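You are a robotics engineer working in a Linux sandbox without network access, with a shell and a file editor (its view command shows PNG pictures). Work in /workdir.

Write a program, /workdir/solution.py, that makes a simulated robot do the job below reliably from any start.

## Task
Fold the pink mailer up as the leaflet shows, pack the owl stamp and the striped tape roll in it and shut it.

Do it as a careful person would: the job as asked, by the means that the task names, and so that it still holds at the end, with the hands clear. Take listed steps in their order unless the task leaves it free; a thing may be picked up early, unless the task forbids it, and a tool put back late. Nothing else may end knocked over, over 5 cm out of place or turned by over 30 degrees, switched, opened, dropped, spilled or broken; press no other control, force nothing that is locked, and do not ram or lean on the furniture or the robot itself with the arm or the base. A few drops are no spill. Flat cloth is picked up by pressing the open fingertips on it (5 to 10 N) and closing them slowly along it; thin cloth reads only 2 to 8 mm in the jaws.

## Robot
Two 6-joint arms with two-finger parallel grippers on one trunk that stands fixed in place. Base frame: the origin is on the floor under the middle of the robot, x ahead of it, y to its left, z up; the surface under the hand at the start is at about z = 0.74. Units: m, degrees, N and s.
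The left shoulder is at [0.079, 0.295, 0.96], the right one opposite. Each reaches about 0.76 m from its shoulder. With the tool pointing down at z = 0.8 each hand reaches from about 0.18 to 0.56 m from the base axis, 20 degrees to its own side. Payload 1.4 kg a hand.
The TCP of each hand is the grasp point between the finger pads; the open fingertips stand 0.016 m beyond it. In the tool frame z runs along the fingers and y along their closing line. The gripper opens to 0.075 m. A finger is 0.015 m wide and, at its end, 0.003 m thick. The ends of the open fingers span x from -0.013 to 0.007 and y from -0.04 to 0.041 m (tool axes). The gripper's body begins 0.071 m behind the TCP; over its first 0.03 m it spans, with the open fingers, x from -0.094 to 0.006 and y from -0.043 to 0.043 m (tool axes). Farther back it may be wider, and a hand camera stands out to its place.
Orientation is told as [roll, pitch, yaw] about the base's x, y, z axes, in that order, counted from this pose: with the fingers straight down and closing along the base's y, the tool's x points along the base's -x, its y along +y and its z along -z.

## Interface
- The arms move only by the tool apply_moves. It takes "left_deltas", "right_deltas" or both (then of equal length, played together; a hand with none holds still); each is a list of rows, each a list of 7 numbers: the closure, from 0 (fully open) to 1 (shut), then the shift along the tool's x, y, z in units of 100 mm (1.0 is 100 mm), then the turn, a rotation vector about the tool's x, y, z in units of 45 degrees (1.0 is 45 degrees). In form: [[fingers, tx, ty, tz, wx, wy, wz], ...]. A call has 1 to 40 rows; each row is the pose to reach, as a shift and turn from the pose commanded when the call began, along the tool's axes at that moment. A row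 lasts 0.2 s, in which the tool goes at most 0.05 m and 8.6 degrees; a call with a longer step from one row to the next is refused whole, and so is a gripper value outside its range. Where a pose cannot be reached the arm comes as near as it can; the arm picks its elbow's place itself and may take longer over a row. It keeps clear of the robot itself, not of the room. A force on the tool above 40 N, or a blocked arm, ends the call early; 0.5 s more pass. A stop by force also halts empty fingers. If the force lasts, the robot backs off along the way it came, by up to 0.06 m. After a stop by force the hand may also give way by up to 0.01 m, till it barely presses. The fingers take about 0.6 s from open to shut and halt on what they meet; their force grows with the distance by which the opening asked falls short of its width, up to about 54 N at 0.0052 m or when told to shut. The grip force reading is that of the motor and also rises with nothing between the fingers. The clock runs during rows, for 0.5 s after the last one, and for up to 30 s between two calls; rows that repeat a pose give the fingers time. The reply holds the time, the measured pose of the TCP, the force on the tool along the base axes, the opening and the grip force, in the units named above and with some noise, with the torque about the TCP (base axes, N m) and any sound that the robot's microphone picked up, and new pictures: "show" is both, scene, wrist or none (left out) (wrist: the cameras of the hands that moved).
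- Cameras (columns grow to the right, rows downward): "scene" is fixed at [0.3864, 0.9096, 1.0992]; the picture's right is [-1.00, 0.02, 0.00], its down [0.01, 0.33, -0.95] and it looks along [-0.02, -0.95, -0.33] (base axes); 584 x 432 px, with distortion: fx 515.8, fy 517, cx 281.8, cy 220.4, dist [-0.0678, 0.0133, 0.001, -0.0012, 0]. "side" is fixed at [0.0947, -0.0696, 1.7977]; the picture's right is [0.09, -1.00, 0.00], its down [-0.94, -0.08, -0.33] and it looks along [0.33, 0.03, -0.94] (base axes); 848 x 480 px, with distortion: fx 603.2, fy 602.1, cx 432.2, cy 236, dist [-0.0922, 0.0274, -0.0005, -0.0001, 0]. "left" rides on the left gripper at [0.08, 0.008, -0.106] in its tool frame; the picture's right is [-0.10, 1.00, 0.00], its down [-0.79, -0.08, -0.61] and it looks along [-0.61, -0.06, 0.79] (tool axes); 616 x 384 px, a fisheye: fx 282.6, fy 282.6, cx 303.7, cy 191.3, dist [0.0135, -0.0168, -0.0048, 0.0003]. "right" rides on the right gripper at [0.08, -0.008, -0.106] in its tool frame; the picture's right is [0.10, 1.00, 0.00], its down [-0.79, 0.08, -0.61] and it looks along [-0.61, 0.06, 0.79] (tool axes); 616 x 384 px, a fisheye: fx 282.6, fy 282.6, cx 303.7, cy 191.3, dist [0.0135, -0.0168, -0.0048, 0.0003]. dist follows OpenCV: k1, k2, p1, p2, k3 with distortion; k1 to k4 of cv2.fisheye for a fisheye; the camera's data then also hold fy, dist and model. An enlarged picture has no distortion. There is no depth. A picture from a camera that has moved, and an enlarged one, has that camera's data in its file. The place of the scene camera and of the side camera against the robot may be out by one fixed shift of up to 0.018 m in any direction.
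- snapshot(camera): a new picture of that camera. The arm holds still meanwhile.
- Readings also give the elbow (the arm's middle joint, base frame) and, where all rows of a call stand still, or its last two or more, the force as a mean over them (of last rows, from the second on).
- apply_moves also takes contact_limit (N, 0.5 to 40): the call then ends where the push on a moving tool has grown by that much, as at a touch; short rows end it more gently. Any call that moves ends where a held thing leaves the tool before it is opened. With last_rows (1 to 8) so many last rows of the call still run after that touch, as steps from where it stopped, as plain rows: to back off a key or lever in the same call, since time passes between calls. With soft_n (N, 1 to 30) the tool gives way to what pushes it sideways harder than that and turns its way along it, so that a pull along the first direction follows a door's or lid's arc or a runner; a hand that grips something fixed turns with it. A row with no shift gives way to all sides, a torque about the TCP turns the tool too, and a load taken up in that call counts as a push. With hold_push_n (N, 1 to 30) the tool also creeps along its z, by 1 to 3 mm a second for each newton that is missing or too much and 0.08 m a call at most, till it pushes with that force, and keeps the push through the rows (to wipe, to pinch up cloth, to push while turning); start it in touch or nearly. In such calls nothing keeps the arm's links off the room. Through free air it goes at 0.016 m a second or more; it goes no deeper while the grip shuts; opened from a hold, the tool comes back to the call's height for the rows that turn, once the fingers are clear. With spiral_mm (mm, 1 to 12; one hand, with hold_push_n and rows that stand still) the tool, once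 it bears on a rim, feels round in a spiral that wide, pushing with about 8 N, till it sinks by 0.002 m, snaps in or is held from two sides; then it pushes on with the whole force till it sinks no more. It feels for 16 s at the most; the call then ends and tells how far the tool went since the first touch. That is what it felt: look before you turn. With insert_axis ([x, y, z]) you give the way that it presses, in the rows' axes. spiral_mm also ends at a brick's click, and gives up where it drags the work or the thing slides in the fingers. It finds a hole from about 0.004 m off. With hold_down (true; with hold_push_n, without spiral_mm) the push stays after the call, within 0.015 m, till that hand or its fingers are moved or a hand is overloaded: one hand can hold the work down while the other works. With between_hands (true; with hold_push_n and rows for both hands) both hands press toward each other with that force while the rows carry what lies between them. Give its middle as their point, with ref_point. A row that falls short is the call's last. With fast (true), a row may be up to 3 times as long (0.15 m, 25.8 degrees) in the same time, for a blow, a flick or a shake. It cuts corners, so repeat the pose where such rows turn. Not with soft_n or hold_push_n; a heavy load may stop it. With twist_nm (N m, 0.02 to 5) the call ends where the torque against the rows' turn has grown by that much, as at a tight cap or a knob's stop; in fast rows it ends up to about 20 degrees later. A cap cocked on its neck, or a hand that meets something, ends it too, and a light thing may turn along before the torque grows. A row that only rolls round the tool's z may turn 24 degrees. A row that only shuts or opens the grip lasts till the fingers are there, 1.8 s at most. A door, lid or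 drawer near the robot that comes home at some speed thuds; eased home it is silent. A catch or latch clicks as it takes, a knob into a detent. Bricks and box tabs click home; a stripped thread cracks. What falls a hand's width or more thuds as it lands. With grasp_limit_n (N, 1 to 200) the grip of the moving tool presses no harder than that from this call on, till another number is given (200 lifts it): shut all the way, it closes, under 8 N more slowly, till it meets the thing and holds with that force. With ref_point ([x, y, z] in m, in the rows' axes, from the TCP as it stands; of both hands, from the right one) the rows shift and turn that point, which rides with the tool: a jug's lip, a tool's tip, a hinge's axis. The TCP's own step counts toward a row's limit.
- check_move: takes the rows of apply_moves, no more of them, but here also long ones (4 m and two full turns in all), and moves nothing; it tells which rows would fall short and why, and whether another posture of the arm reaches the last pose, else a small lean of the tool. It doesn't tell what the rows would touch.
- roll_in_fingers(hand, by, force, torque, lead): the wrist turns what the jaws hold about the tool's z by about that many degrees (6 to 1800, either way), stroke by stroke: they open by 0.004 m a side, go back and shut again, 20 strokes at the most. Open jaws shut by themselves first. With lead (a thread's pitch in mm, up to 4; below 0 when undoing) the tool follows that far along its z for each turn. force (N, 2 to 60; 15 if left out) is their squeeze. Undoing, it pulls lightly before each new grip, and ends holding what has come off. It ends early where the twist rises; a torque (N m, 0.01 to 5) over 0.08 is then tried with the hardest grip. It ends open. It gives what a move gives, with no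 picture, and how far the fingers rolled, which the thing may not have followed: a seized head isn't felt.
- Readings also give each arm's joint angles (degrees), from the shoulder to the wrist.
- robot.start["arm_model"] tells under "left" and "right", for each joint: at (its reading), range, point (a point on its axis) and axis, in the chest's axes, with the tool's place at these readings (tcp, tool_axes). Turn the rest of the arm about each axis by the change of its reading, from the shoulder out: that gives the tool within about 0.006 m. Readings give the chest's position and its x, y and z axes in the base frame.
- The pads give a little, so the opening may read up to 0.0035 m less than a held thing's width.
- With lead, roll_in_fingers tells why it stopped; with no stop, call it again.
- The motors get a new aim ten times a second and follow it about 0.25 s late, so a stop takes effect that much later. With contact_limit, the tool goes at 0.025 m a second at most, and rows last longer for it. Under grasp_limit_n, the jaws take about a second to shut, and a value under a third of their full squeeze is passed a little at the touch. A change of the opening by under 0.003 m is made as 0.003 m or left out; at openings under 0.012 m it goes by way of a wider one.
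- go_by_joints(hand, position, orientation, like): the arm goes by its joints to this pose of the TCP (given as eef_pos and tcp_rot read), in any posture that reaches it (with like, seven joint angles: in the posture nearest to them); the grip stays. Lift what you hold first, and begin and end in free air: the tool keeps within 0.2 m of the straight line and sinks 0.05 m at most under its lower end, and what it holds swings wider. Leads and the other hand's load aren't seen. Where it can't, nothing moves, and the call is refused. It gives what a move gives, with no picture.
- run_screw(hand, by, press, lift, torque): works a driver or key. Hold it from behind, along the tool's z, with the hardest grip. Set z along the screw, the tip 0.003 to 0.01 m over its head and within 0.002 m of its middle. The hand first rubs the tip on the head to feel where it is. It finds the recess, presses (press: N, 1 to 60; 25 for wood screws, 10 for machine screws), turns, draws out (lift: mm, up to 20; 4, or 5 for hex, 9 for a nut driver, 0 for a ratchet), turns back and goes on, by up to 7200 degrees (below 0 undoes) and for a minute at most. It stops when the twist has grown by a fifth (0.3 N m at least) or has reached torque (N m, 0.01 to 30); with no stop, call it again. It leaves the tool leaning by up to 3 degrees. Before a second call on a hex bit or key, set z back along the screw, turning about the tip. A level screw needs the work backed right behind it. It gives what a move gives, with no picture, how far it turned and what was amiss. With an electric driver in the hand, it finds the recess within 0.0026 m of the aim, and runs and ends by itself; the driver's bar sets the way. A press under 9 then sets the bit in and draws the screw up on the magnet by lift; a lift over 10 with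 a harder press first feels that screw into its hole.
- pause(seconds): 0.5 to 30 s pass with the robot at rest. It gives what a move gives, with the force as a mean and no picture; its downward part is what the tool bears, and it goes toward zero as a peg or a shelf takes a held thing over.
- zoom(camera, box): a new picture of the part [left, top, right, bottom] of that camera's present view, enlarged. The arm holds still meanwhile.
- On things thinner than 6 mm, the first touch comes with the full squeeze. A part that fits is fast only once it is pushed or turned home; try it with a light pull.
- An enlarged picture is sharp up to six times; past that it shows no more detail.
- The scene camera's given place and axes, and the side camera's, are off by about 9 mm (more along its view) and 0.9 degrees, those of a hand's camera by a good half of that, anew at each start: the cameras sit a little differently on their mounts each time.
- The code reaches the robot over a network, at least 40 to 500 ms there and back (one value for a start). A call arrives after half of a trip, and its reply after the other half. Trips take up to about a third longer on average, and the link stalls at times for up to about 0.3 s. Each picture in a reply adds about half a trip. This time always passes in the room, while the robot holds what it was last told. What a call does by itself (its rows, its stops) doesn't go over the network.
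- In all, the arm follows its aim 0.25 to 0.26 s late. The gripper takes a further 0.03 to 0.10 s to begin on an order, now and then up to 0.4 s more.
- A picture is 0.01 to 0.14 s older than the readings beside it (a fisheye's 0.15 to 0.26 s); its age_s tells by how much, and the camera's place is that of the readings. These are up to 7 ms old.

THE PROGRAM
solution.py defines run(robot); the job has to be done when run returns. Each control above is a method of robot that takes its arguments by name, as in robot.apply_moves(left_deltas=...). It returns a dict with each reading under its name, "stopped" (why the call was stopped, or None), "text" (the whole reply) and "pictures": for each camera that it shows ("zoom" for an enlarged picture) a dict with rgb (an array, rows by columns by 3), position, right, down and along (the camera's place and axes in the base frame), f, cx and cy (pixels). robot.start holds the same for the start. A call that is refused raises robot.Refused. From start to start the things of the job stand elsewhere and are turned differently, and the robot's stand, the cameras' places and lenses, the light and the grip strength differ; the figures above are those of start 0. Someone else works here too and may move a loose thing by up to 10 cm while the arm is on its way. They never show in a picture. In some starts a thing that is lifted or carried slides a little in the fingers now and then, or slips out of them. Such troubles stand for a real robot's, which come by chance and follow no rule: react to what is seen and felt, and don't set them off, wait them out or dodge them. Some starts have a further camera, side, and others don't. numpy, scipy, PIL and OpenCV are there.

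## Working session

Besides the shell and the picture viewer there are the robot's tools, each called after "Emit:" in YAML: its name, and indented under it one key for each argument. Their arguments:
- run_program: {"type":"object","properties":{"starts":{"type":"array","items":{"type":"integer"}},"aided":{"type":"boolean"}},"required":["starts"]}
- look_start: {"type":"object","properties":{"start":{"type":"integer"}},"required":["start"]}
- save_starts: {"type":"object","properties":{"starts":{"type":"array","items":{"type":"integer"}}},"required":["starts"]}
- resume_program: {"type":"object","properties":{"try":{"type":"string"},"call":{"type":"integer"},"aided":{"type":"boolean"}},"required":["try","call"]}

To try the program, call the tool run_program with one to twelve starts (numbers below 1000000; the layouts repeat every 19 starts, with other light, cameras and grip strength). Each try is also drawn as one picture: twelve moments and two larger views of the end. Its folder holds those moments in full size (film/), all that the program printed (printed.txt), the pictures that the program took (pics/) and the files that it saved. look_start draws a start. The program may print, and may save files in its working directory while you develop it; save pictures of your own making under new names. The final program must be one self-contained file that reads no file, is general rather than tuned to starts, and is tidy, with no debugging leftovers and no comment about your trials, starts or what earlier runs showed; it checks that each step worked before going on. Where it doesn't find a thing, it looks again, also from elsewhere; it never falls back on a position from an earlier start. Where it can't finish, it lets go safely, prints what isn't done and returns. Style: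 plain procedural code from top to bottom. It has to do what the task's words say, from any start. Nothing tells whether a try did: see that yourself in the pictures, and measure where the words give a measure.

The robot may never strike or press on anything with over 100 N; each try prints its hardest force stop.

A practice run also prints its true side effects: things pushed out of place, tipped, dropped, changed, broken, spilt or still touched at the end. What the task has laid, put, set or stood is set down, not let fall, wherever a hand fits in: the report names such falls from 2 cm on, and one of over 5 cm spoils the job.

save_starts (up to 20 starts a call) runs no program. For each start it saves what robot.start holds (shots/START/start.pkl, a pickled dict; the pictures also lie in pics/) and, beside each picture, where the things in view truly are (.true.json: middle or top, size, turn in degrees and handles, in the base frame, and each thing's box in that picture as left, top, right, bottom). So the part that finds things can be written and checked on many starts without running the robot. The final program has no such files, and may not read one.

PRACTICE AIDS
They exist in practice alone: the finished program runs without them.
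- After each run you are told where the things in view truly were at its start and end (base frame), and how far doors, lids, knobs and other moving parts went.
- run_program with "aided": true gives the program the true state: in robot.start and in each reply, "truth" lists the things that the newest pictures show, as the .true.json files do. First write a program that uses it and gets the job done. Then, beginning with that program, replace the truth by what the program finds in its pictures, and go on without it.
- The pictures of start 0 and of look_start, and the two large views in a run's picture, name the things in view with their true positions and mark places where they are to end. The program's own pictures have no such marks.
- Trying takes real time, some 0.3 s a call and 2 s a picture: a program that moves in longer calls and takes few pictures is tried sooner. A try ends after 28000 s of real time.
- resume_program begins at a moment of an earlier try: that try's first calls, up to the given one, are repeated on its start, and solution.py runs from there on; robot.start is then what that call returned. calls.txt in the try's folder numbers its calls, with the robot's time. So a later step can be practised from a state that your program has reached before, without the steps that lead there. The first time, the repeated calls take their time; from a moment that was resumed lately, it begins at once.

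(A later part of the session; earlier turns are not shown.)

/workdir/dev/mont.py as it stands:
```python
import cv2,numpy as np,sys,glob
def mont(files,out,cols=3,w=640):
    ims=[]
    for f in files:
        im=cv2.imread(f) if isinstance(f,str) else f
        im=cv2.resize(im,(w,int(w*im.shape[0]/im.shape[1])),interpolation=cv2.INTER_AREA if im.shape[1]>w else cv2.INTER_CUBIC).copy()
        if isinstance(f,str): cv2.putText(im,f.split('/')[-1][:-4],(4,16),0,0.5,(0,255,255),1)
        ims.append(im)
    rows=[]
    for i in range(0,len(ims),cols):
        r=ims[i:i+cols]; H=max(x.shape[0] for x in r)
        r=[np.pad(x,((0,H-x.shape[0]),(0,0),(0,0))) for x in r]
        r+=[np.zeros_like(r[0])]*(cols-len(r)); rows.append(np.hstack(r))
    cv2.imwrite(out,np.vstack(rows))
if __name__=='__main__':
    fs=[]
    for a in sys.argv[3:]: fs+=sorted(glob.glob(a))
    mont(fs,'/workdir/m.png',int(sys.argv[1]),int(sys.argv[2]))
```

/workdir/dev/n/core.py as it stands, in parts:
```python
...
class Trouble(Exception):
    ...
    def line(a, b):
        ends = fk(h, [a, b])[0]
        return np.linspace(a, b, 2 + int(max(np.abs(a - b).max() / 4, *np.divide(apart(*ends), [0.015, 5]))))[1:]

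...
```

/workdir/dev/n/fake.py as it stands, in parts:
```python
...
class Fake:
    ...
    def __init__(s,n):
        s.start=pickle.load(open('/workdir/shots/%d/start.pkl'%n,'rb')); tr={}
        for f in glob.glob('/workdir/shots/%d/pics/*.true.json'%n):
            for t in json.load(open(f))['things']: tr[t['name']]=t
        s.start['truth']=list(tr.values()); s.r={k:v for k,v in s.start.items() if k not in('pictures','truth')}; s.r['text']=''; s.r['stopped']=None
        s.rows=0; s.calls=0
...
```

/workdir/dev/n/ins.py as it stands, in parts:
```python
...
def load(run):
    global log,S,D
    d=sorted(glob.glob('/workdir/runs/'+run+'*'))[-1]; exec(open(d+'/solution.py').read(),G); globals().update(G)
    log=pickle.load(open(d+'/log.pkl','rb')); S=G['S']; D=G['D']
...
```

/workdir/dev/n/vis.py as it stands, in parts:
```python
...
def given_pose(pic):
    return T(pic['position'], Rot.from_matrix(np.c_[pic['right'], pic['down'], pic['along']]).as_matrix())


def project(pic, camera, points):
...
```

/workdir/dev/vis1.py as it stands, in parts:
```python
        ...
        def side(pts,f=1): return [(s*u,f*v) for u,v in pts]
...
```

Emit:
resume_program:
  try: "048_start6"
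  call: 531
  aided: true

```text
start 6: the program ran to its end; ended at 1159 s after 26 calls; force stops 0; side effects: none; picture: runs/050_start6/film.png
truly, at the start (base frame, m): pink mailer middle [0.419, 0.116, 0.741], turned -105.0 degrees; owl stamp middle [0.41, -0.171, 0.753], turned 165.0 degrees; pink mailer inside top [0.423, 0.115, 0.743], turned -105.0 degrees; striped tape roll middle [0.383, -0.249, 0.753], turned -20.0 degrees; order tray middle [0.397, -0.209, 0.744], turned 160.0 degrees; pink mailer right inner wall middle [0.371, -0.067, 0.741], turned to -0.0 degrees (shut 90.0, open 0.0); pink mailer right wall top middle [0.38, -0.034, 0.741], turned to -0.0 degrees (shut 90.0, open 0.0); pink mailer front wall middle [0.339, 0.137, 0.741], turned to 0.0 degrees (shut 90.0, open 0.0); pink mailer right outer wall middle [0.388, 0.0, 0.741], turned to -0.0 degrees (shut 90.0, open 0.0); pink mailer right front ear middle [0.313, 0.032, 0.741], turned to -0.0 degrees (shut 90.0, open 0.0); pink mailer left front ear middle [0.367, 0.24, 0.741], turned to -0.0 degrees (shut 90.0, open 0.0); pink mailer right back ear middle [0.471, -0.009, 0.741], turned to 0.0 degrees (shut 90.0, open 0.0); pink mailer left outer wall middle [0.449, 0.232, 0.741], turned to -0.0 degrees (shut 90.0, open 0.0); pink mailer right lid wing middle [0.552, -0.023, 0.741], turned to 0.0 degrees (shut 90.0, open 0.0); pink mailer left wall top middle [0.458, 0.266, 0.741], turned to -0.0 degrees (shut 90.0, open 0.0); pink mailer back wall middle [0.499, 0.095, 0.741], turned to -0.0 degrees (shut 90.0, open 0.0)
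truly, at the end (base frame, m): pink mailer middle [0.362, 0.101, 0.741], turned -113.0 degrees; owl stamp middle [0.418, -0.156, 0.753], turned 163.0 degrees; pink mailer inside top [0.366, 0.1, 0.743], turned -113.0 degrees; striped tape roll middle [0.388, -0.232, 0.753], turned -22.0 degrees; pink mailer lid middle [0.362, 0.101, 0.802], turned to 91.4 degrees (shut 90.0, open 0.0); pink mailer right wall top middle [0.33, 0.022, 0.804], turned to 94.0 degrees (shut 90.0, open 0.0); pink mailer tuck flap middle [0.317, 0.12, 0.772], turned to 88.1 degrees (shut 90.0, open 0.0); pink mailer front wall middle [0.314, 0.121, 0.773], turned to 89.2 degrees (shut 90.0, open 0.0); pink mailer right lid wing middle [0.335, 0.031, 0.779], turned to 93.2 degrees (shut 90.0, open 0.0); pink mailer right inner wall middle [0.331, 0.026, 0.773], turned to 85.4 degrees (shut 90.0, open 0.0); pink mailer right front ear middle [0.303, 0.034, 0.772], turned to 89.5 degrees (shut 90.0, open 0.0); pink mailer right outer wall middle [0.328, 0.019, 0.773], turned to 89.6 degrees (shut 90.0, open 0.0); pink mailer back wall middle [0.409, 0.082, 0.773], turned to 91.2 degrees (shut 90.0, open 0.0); pink mailer left wall top middle [0.395, 0.18, 0.805], turned to 89.9 degrees (shut 90.0, open 0.0); pink mailer left lid wing middle [0.393, 0.171, 0.779], turned to 93.0 degrees (shut 90.0, open 0.0); pink mailer left inner wall middle [0.393, 0.176, 0.774], turned to 89.5 degrees (shut 90.0, open 0.0)
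truly, parts that move: pink mailer right inner wall turns from 90 (shut) to 0 (open) degrees: -0 at the start, -0 to 85.4 on the way, 85.4 at the end; pink mailer right wall top turns from 90 (shut) to 0 (open) degrees: -0 at the start, -0 to 94.2 on the way, 94 at the end; pink mailer front wall turns from 90 (shut) to 0 (open) degrees: 0 at the start, 0 to 90.2 on the way, 89.2 at the end; pink mailer right outer wall turns from 90 (shut) to 0 (open) degrees: -0 at the start, -0 to 89.6 on the way, 89.6 at the end; pink mailer right front ear turns from 90 (shut) to 0 (open) degrees: -0 at the start, -0 to 89.5 on the way, 89.5 at the end; pink mailer left front ear turns from 90 (shut) to 0 (open) degrees: -0 at the start, -0 to -0 on the way, -0 at the end; pink mailer right back ear turns from 90 (shut) to 0 (open) degrees: 0 at the start, 0 to 0 on the way, 0 at the end; pink mailer left outer wall turns from 90 (shut) to 0 (open) degrees: -0 at the start, -0 to 89.6 on the way, 89.6 at the end
  go right room 47/47 [39 45 59 54 65 -19] close_ways [0.015 0 0] 1 30 0.045
533 see right 0.97  t1122 box 384,96,-112,0 fw=90.2 bw=91.1 l=8.3 tf=66.6 lfe=89.5 lbe=89.6 low=89.6 lwt=90 liw=89.4 llw=93.1 rfe=89.5 rbe=89.5 row=89.6 rwt=94.2 riw=85.1 rlw=93.3
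538 t [15 -2 174] t1129 r[14.8 -1.6 174.7] F[-0 1 1.6] o75.0 box 384,96,-112,0
539 t [15 -10 162] t1131 r[15.2 -8.7 164.5] F[-0.6 1 -0.8] o75.0 box 384,95,-112,0 l=10.7 tf=78
540 t [15 -17 146] t1133 r[15.6 -17.2 143.8] F[0.1 1.2 -0.8] o69.0 box 384,95,-112,0 l=15.2 tf=97.4
541 t [15 -16 136] t1134 r[17 -15.9 137.4] F[-0.7 0.9 -2.3] o54.5 box 386,94,-112,0 tf=104.6
542 t [15 -13 129] t1136 r[16.8 -12.5 133.1] F[-1.4 0.6 -3.6] o46.2 box 382,96,-112,0 tf=115.4
543 t [15 -9 122] t1137 r[15.5 -10.9 122.9] F[-1.3 1.1 -3.5] o40.7 box 379,97,-112,0 l=18.1 tf=129.1
543 == MARK pinched cpu1 t1137 box 379,97,-112,0 fw=90.2 bw=91.2 l=18.1 tf=129.1 lfe=89.5 lbe=89.6 low=89.6 lwt=90 liw=89.4 llw=93.1 rfe=89.5 rbe=89.5 row=89.6 rwt=94.2 riw=85.2 rlw=93.3
544 t [15 -15 112] t1139 r[15 -15.8 114] F[-1.3 1.3 -3.7] o40.7 box 379,97,-112,0 l=23.9 tf=131.5
545 t [15 -22 103] t1140 r[14.9 -20.2 105.5] F[-1.5 1.2 -3.5] o40.7 box 379,97,-112,0 l=29.6 tf=132.6
546 t [15 -27 92] t1142 r[14.4 -26 95.4] F[-1.9 1.2 -4] o40.9 box 379,97,-112,0 l=37.6
547 t [15 -32 83] t1144 r[13.8 -30.3 86.2] F[-1.7 1 -4.3] o41.9 box 379,98,-112,0 l=43.6
548 t [15 -37 74] t1145 r[13.8 -35.4 78] F[-1.9 1 -5] o45.3 box 379,98,-112,0 l=48.9 tf=128.8
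549 t [15 -41 66] t1146 r[13.3 -40.4 70.9] F[-2.1 1.4 -5.7] o49.0 box 379,97,-112,0 l=54.2 tf=124.2
550 t [15 2 86] t1149 r[14.2 8 86.6] F[-1.2 -1.2 -7.4] o71.5 box 378,98,-113,2 fw=87.6 l=57.3 tf=109.2
551 t [15 -1 79] t1150 r[13.5 4.7 79.6] F[-0.6 -2.3 -6.9] o71.5 box 373,100,-113,0 l=62.8 tf=104.1
552 t [15 -2 72] t1152 r[16.7 -9.2 64] F[0 -1.6 -5.1] o72.0 box 362,101,-113,0 fw=89.2 l=91.4 tf=88.2
553 t [15 -3 66] t1153 r[16.2 -8.7 64.4] F[-0.5 -1 -5.8] o71.8 box 362,101,-113,0
554 pressed t1154 r[17.7 -7.5 63.1] F[-0.2 -0.6 -9.8] o71.8 box 362,101,-113,0
555 off t1158 r[14.3 -41.3 119.5] F[0.2 0.7 2.2] o71.8 box 362,101,-113,0
   box moved [3.6 -22.3] 1.0
557 see right,scene 0.83  t1158 box 362,101,-113,0
557 == MARK clo cpu1 t1158 box 362,101,-113,0 fw=89.2 bw=91.2 l=91.4 tf=88.1 lfe=89.5 lbe=89.6 low=89.6 lwt=89.9 liw=89.5 llw=93 rfe=89.5 rbe=89.5 row=89.6 rwt=94 riw=85.4 rlw=93.2
```

```bash
cd /workdir; python3 dev/mont.py 2 800 'runs/050*/v557*'; grep -n -i "click\|sound" runs/050*/calls.txt | tail -5; tail -8 runs/050*/calls.txt | cut -c1-200
```

```text
550 1148.9 s apply_moves
551 1150.3 s apply_moves
552 1151.6 s apply_moves
553 1152.8 s apply_moves
554 1154.4 s apply_moves
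555 1158.0 s apply_moves
556 1158.2 s snapshot
557 1158.6 s zoom
```

View /workdir/m.png

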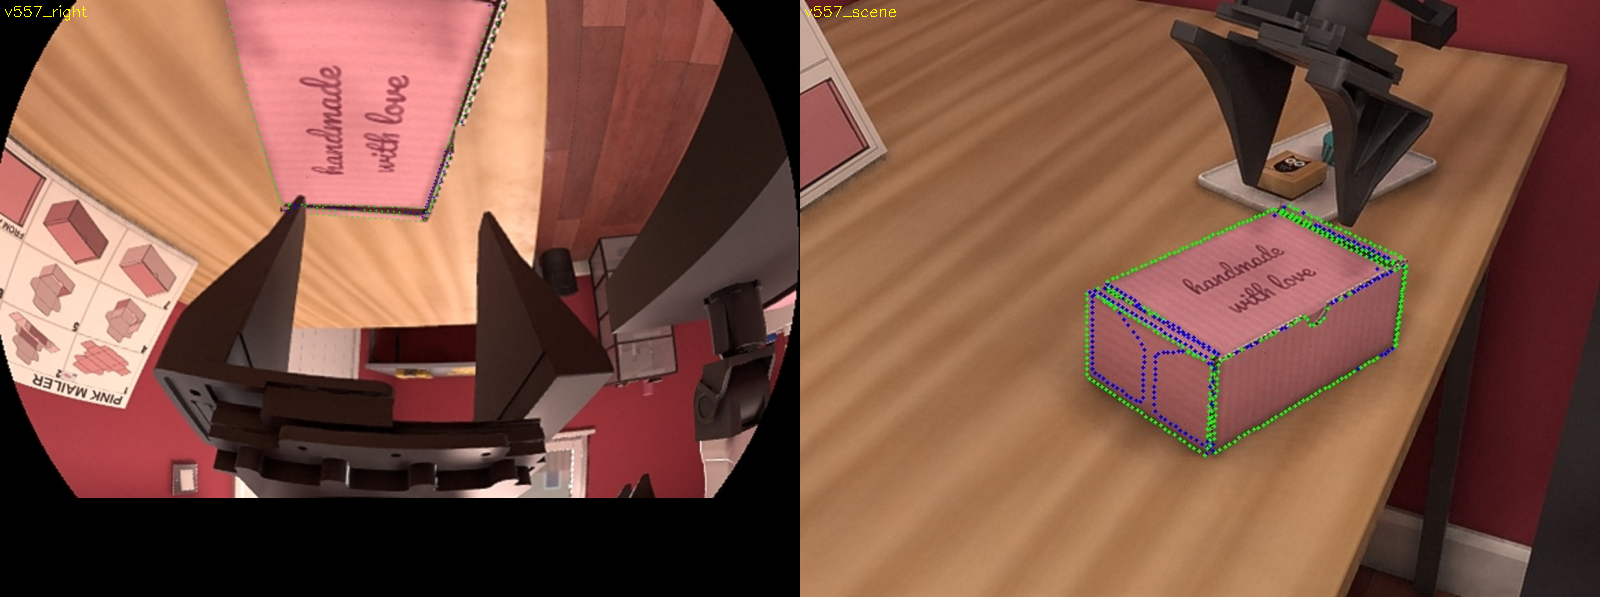

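```bash
cd /workdir
ls shots/0 shots/0/pics; python3 - <<'E'
import glob,cv2,numpy as np
ims=[]
for s in range(19):
    im=cv2.imread('/workdir/shots/%d/pics/000_scene.png'%s); im=cv2.resize(im,(400,296),interpolation=cv2.INTER_AREA); cv2.putText(im,str(s),(4,16),0,.6,(0,255,255),2); ims.append(im)
ims.append(ims[0]*0)
cv2.imwrite('/workdir/m.png',np.vstack([np.hstack(ims[i:i+5]) for i in range(0,20,5)]))
print([s for s in range(19) if glob.glob('/workdir/shots/%d/pics/*side.png'%s)])
E
```

```text
shots/0:
pics
start.pkl

shots/0/pics:
000_left.json
000_left.png
000_left.true.json
000_right.json
000_right.png
000_right.true.json
000_scene.json
000_scene.png
000_scene.true.json
000_side.json
000_side.png
000_side.true.json
[0, 1, 2, 3, 4, 5, 6, 7, 8, 9, 10, 11, 12, 13, 14, 15, 16, 17, 18]
```

View /workdir/m.png

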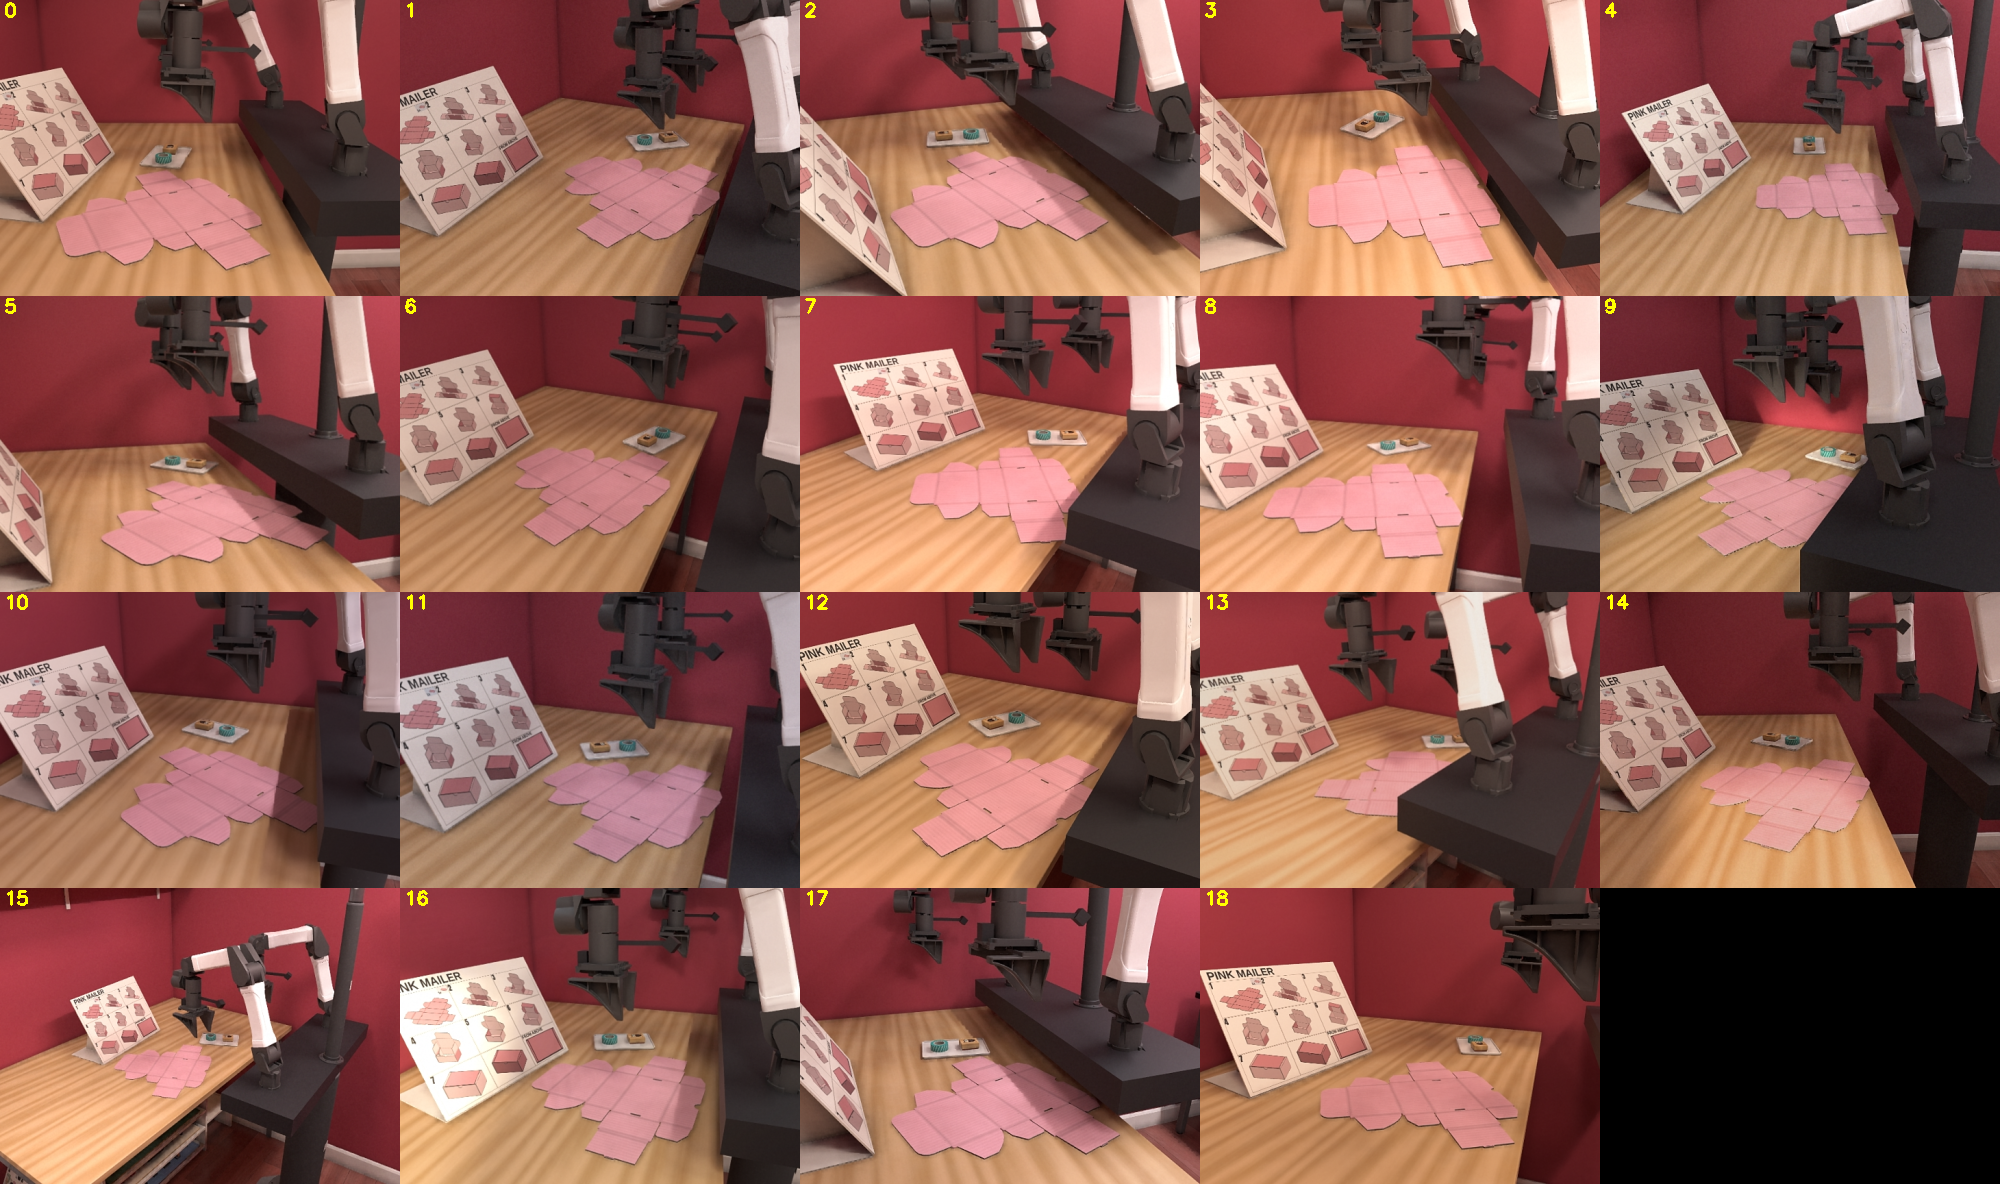

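Emit:
save_starts:
  starts: [1019,1020,1021,1022,1023,1024,1025,1026,1027,1028,1029,1030,1031,1032,1033,1034,1035,1036,1037]

```text
shots/1019: start.pkl, pics/000_scene.true.json, pics/000_right.true.json, pics/000_left.true.json, pics/000_side.true.json
shots/1020: start.pkl, pics/000_scene.true.json, pics/000_right.true.json, pics/000_left.true.json, pics/000_side.true.json
shots/1021: start.pkl, pics/000_scene.true.json, pics/000_right.true.json, pics/000_left.true.json, pics/000_side.true.json
shots/1022: start.pkl, pics/000_scene.true.json, pics/000_right.true.json, pics/000_left.true.json, pics/000_side.true.json
shots/1023: start.pkl, pics/000_scene.true.json, pics/000_right.true.json, pics/000_left.true.json, pics/000_side.true.json
shots/1024: start.pkl, pics/000_scene.true.json, pics/000_right.true.json, pics/000_left.true.json, pics/000_side.true.json
shots/1025: start.pkl, pics/000_scene.true.json, pics/000_right.true.json, pics/000_left.true.json, pics/000_side.true.json
shots/1026: start.pkl, pics/000_scene.true.json, pics/000_right.true.json, pics/000_left.true.json, pics/000_side.true.json
shots/1027: start.pkl, pics/000_scene.true.json, pics/000_right.true.json, pics/000_left.true.json, pics/000_side.true.json
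shots/1028: start.pkl, pics/000_scene.true.json, pics/000_right.true.json, pics/000_left.true.json, pics/000_side.true.json
shots/1029: start.pkl, pics/000_scene.true.json, pics/000_right.true.json, pics/000_left.true.json, pics/000_side.true.json
shots/1030: start.pkl, pics/000_scene.true.json, pics/000_right.true.json, pics/000_left.true.json, pics/000_side.true.json
shots/1031: start.pkl, pics/000_scene.true.json, pics/000_right.true.json, pics/000_left.true.json, pics/000_side.true.json
shots/1032: start.pkl, pics/000_scene.true.json, pics/000_right.true.json, pics/000_left.true.json, pics/000_side.true.json
shots/1033: start.pkl, pics/000_scene.true.json, pics/000_right.true.json, pics/000_left.true.json, pics/000_side.true.json
shots/1034: start.pkl, pics/000_scene.true.json, pics/000_right.true.json, pics/000_left.true.json, pics/000_side.true.json
shots/1035: start.pkl, pics/000_scene.true.json, pics/000_right.true.json, pics/000_left.true.json, pics/000_side.true.json
shots/1036: start.pkl, pics/000_scene.true.json, pics/000_right.true.json, pics/000_left.true.json, pics/000_side.true.json
shots/1037: start.pkl, pics/000_scene.true.json, pics/000_right.true.json, pics/000_left.true.json, pics/000_side.true.json
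```

```bash
cd /workdir; python3 - <<'E'
import glob,cv2,numpy as np
ims=[]
for s in range(19):
    im=cv2.imread('/workdir/shots/%d/pics/000_side.png'%s); im=cv2.resize(im,(480,272),interpolation=cv2.INTER_AREA); cv2.putText(im,str(s),(4,16),0,.6,(0,255,255),2); ims.append(im)
ims.append(ims[0]*0)
cv2.imwrite('/workdir/m.png',np.vstack([np.hstack(ims[i:i+4]) for i in range(0,20,4)]))
print([(s,len(glob.glob('/workdir/shots/%d/pics/*side.png'%s))) for s in range(1019,1038)])
E
```

```text
[(1019, 1), (1020, 1), (1021, 1), (1022, 1), (1023, 1), (1024, 1), (1025, 1), (1026, 1), (1027, 1), (1028, 1), (1029, 1), (1030, 1), (1031, 1), (1032, 1), (1033, 1), (1034, 1), (1035, 1), (1036, 1), (1037, 1)]
```

View /workdir/m.png

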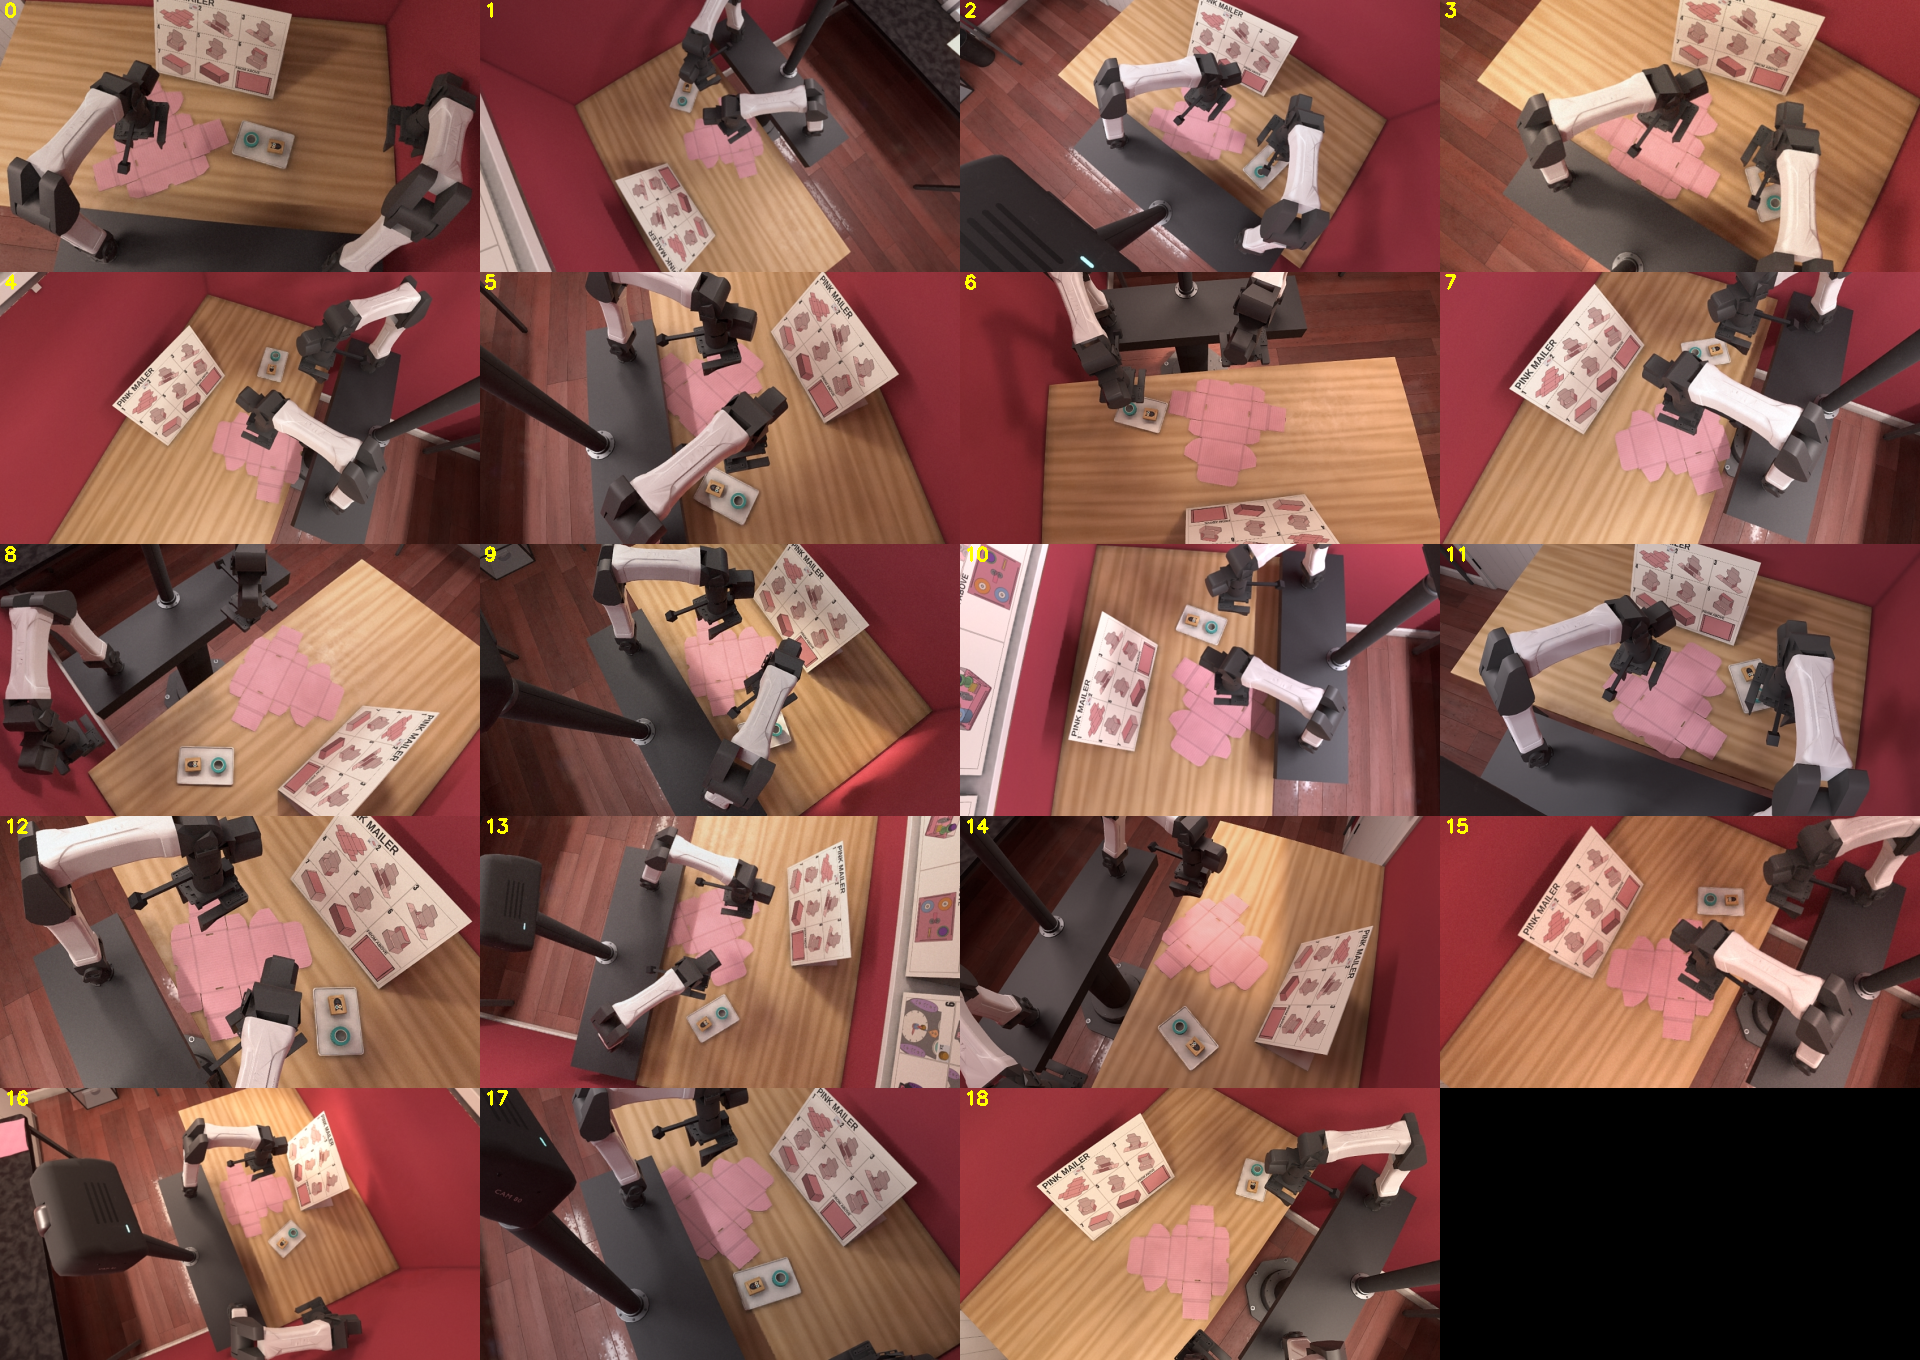

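```bash
cd /workdir/dev/n; cat mk.sh dry.py fake.py st1.py t4.py; cat > top.py <<'E'
import sys,pickle,cv2,numpy as np
exec(open('/workdir/dev/n/core.py').read()); exec(open('/workdir/dev/n/model.py').read()); exec(open('/workdir/dev/n/vis.py').read())
xs=np.arange(1.1,0,-0.003); ys=np.arange(0.7,-0.8,-0.003)
P=np.stack([*np.meshgrid(xs,ys,indexing='ij'),np.full((len(xs),len(ys)),.74)],-1)
ims=[]
for s in map(int,sys.argv[2:]):
    st=pickle.load(open('/workdir/shots/%d/start.pkl'%s,'rb')); pic=st['pictures'][sys.argv[1]]
    at=project(pic,given_pose(pic),P.reshape(-1,3)).reshape(*P.shape[:2],2).astype(np.float32)
    im=cv2.remap(pic['rgb'][...,::-1].copy(),at[...,0],at[...,1],cv2.INTER_LINEAR)
    for y in (-.6,-.5,0): cv2.line(im,(int((.7-y)/.003),0),(int((.7-y)/.003),999),(0,255,0),1)
    for x in (.2,.6): cv2.line(im,(0,int((1.1-x)/.003)),(999,int((1.1-x)/.003)),(0,255,0),1)
    cv2.putText(im,str(s),(4,16),0,.6,(0,255,255),2); ims.append(im)
while len(ims)%4: ims.append(ims[0]*0)
cv2.imwrite('/workdir/m.png',np.vstack([np.hstack(ims[i:i+4]) for i in range(0,len(ims),4)]))
E
python3 top.py side $(seq 0 18)
```

```text
#!/bin/bash
cd /workdir/dev/n; cat core.py model.py vis.py world.py ops.py dbg.py plans.py "$@" > /workdir/solution.py; python3 -m py_compile /workdir/solution.py
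# dry run of the built solution.py (resume or start N) on a perfect robot
exec(open('/workdir/dev/n/fake.py').read())
import os; os.chdir('/tmp')
r=setup(int(sys.argv[1]) if len(sys.argv)>1 else 6)
if 'SAVED' in G:
    log=pickle.load(open(open('/tmp/resume_from').read()+'/log.pkl','rb')); c=G['SAVED_CALL']
    r.start=log[c]['r']; r.r=dict(pickle.loads(G['zlib'].decompress(G['base64'].b64decode(G['SAVED'])))['last']); r.r['text']=''; r.r['stopped']=None
f0=G['flip']
def flip(name,*a,**k): f0(name,*a,**k); S.angles[name]=16
G['tang']=lambda:S.angles
G['line']=lambda t,*a:print(t,'t%.0f'%S.last['time_s']) if 'MARK' in t else None
tb=G['tbox']; G['tbox']=lambda:S.box if S.box[2,3] else tb()
G.update(flip=flip); G['run'](r)
# dry run of solution.py against a perfect kinematic robot: checks planning only
import sys,pickle,json,glob,time
import numpy as np
src=open('/workdir/solution.py').read(); G={}; exec(src,G); S=G['S']; D=G['D']
from scipy.spatial.transform import Rotation as Rot
class Refused(Exception): pass
class Fake:
    Refused=Refused
    def __init__(s,n):
        s.start=pickle.load(open('/workdir/shots/%d/start.pkl'%n,'rb')); tr={}
        for f in glob.glob('/workdir/shots/%d/pics/*.true.json'%n):
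            for t in json.load(open(f))['things']: tr[t['name']]=t
        s.start['truth']=list(tr.values()); s.r={k:v for k,v in s.start.items() if k not in('pictures','truth')}; s.r['text']=''; s.r['stopped']=None
        s.rows=0; s.calls=0
    def apply_moves(s,**k):
        s.r=dict(s.r); n=0
        for h in G['HANDS']:
            if h+'_deltas' in k:
                R=np.array(k[h+'_deltas']); n=len(R); assert n<=40 and R[:,0].min()>=0 and R[:,0].max()<=1,R[:,0]
                M=[np.eye(4)]+[G['T'](r[1:4]/10,G['rotv'](np.radians(r[4:]*45))) for r in R]
                for a,b in zip(M,M[1:]):
                    d=G['apart'](a,b); assert d[0]<=0.05 and d[1]<=8.6,d
                P=S.command[h]@M[-1]; q=G['ik'](h,P)[0]
                s.r[h+'_eef_pos']=P[:3,3]; s.r[h+'_tcp_rot']=Rot.from_matrix(P[:3,:3]*[-1,1,-1]).as_euler('xyz',degrees=True)
                s.r[h+'_joint angles']=np.insert(q,2,0); s.r[h+'_opening']=0.075*(1-R[-1,0])
        s.r['time_s']+=0.2*n+0.6; return s.r
    def pause(s,seconds): return s.r
def setup(n):
    r=Fake(n); D.truth={}; D.pics=False; G['observe']=lambda *a,**k:1.; G['picture']=lambda *a,**k:None; G['dump']=lambda:None
    G['line']=lambda *a:None; G['retrim']=lambda *a:0.; G['scan']=lambda *a:None
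    return r
import numpy as np
from scipy.optimize import fsolve
k=np.array([.2,.186,.185]); L=np.array([.063,.0067,.0605])
d=lambda a:np.array([np.cos(np.radians(a)),np.sin(np.radians(a))])
kept=lambda a:0.575*np.maximum(a-9,0)
for bias in (0,15):
    mx=np.array([0,0,40.]); th=np.array([0,0,17.8]); print('bias',bias)
    for tot in (25,35,45,55,70,85,100,115,130,140,150,160,170):
        r=.0605 if tot<56 else .047; fd=max(tot,56)+90-bias
        def pts(t): c=np.cumsum(t); P=np.cumsum([[0,0],L[0]*d(c[0]),L[1]*d(c[1]),r*d(c[2])],0); return P
        def f(x):
            t,F=x[:3],x[3]*d(fd); P=pts(t); M=np.array([(P[3]-p)[0]*F[1]-(P[3]-p)[1]*F[0] for p in P[:3]])
            return [*(M-k*np.radians(t-kept(np.maximum(mx,t))))*100,t.sum()-tot]
        x=fsolve(f,[*th+1,1]); th=x[:3]; mx=np.maximum(mx,th); P=pts(th)*1000+[88.3,1.5]
        print(tot,th.round(),'F %.1f'%x[3],'apex',P[1].round(),'tip',P[3].round(),'edge',(P[2]+60.5*d(tot)).round())
import sys,subprocess
exec(open('fake.py').read())
r=setup(4); G['begin'](r); globals().update(G)
for h in HANDS: S.offset[h]*=0
def tr(f):
    try: o=f(); return '%s%2.0f'%((o[0] if isinstance(o,tuple) else o).hand[0],S.room*1000)
    except Trouble: return ' --'
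def row(x,y,yaw,only=None):
    S.box=T([x,y,TABLE],rot(UP,yaw)); a=S.angles; a.update(dict.fromkeys(HINGES,0.)); out={}
    def do(k,f):
        if not only or k in only: out[k]=tr(f)
    a.update({'left back ear':101,'right back ear':101,'tuck flap':float(__import__('os').environ.get('TF',0))})
    do('ffl',lambda:best(options(flip_ways,product(['front wall'],[k*0.045*U for k in (-1,1)],(1,-1),LEANS,[.008]),obstacles())))
    do('tfl',lambda:best(options(flip_ways,product(['tuck flap'],[k*0.04*U for k in (-1,0,1)],(1,-1),LEANS,[.008]),obstacles())))
    tf=a['tuck flap']; a['tuck flap']=17
    do('tsw',lambda:plan_sweep('tuck flap',[k*U for k in (-.04,0,.04)],134,[(u*U+v*V,U,0.6) for u in (-.04,0,.04) for v in (0.02,0.09)])); a['tuck flap']=tf
    a.update({'front wall':14,'left inner wall':17,'right inner wall':17})
    do('fsw',lambda:plan_sweep(*FRONT)); a['front wall']=85
    for s in HANDS: do(s[0]+'ea',lambda:plan_curl(*ear_args(s))); a[s+' front ear']=101
    for s in HANDS:
        a['back wall']=0; do(s[0]+'r1',lambda:best(raisings(s,(5,20,35),60)))
        a['back wall']=29; R=raisings(s,(44,50,56),87) if not only or {s[0]+'r2',OTHER[s][0]+'s1'}&set(only) else []; a['back wall']=87
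        do(s[0]+'r2',lambda:best(R)); do(OTHER[s][0]+'s1',lambda:best(side_options(OTHER[s]),R))
        a['back wall']=0; do(s[0]+'r0',lambda:best(raisings(s,(44,50,56),87))); a['back wall']=87
    for s in HANDS:
        a.update(dict.fromkeys(side_panels(OTHER[s]),90)); a.update(dict(zip(side_panels(s),(0,0,17))))
        do(s[0]+'s2',lambda:best(side_options(s),side_holds(OTHER[s])))
    for s in HANDS: a.update(dict.fromkeys(side_panels(s),90))
    for s in HANDS: do(s[0]+'wi',lambda:plan_curl(*wing_args(s))); a[s+' lid wing']=101
    lid=carried('lid')
    do('ben',plan_bend); a['lid']=44
    do('tuk',plan_tuck)
    return out
if __name__=='__main__':
    for i,p in enumerate(eval(sys.argv[1])):
        o=row(*p,sys.argv[2:])
        if not i: print('              ',*o)
        print('%.2f %.2f %4d '%p,*o.values(),flush=True)
```

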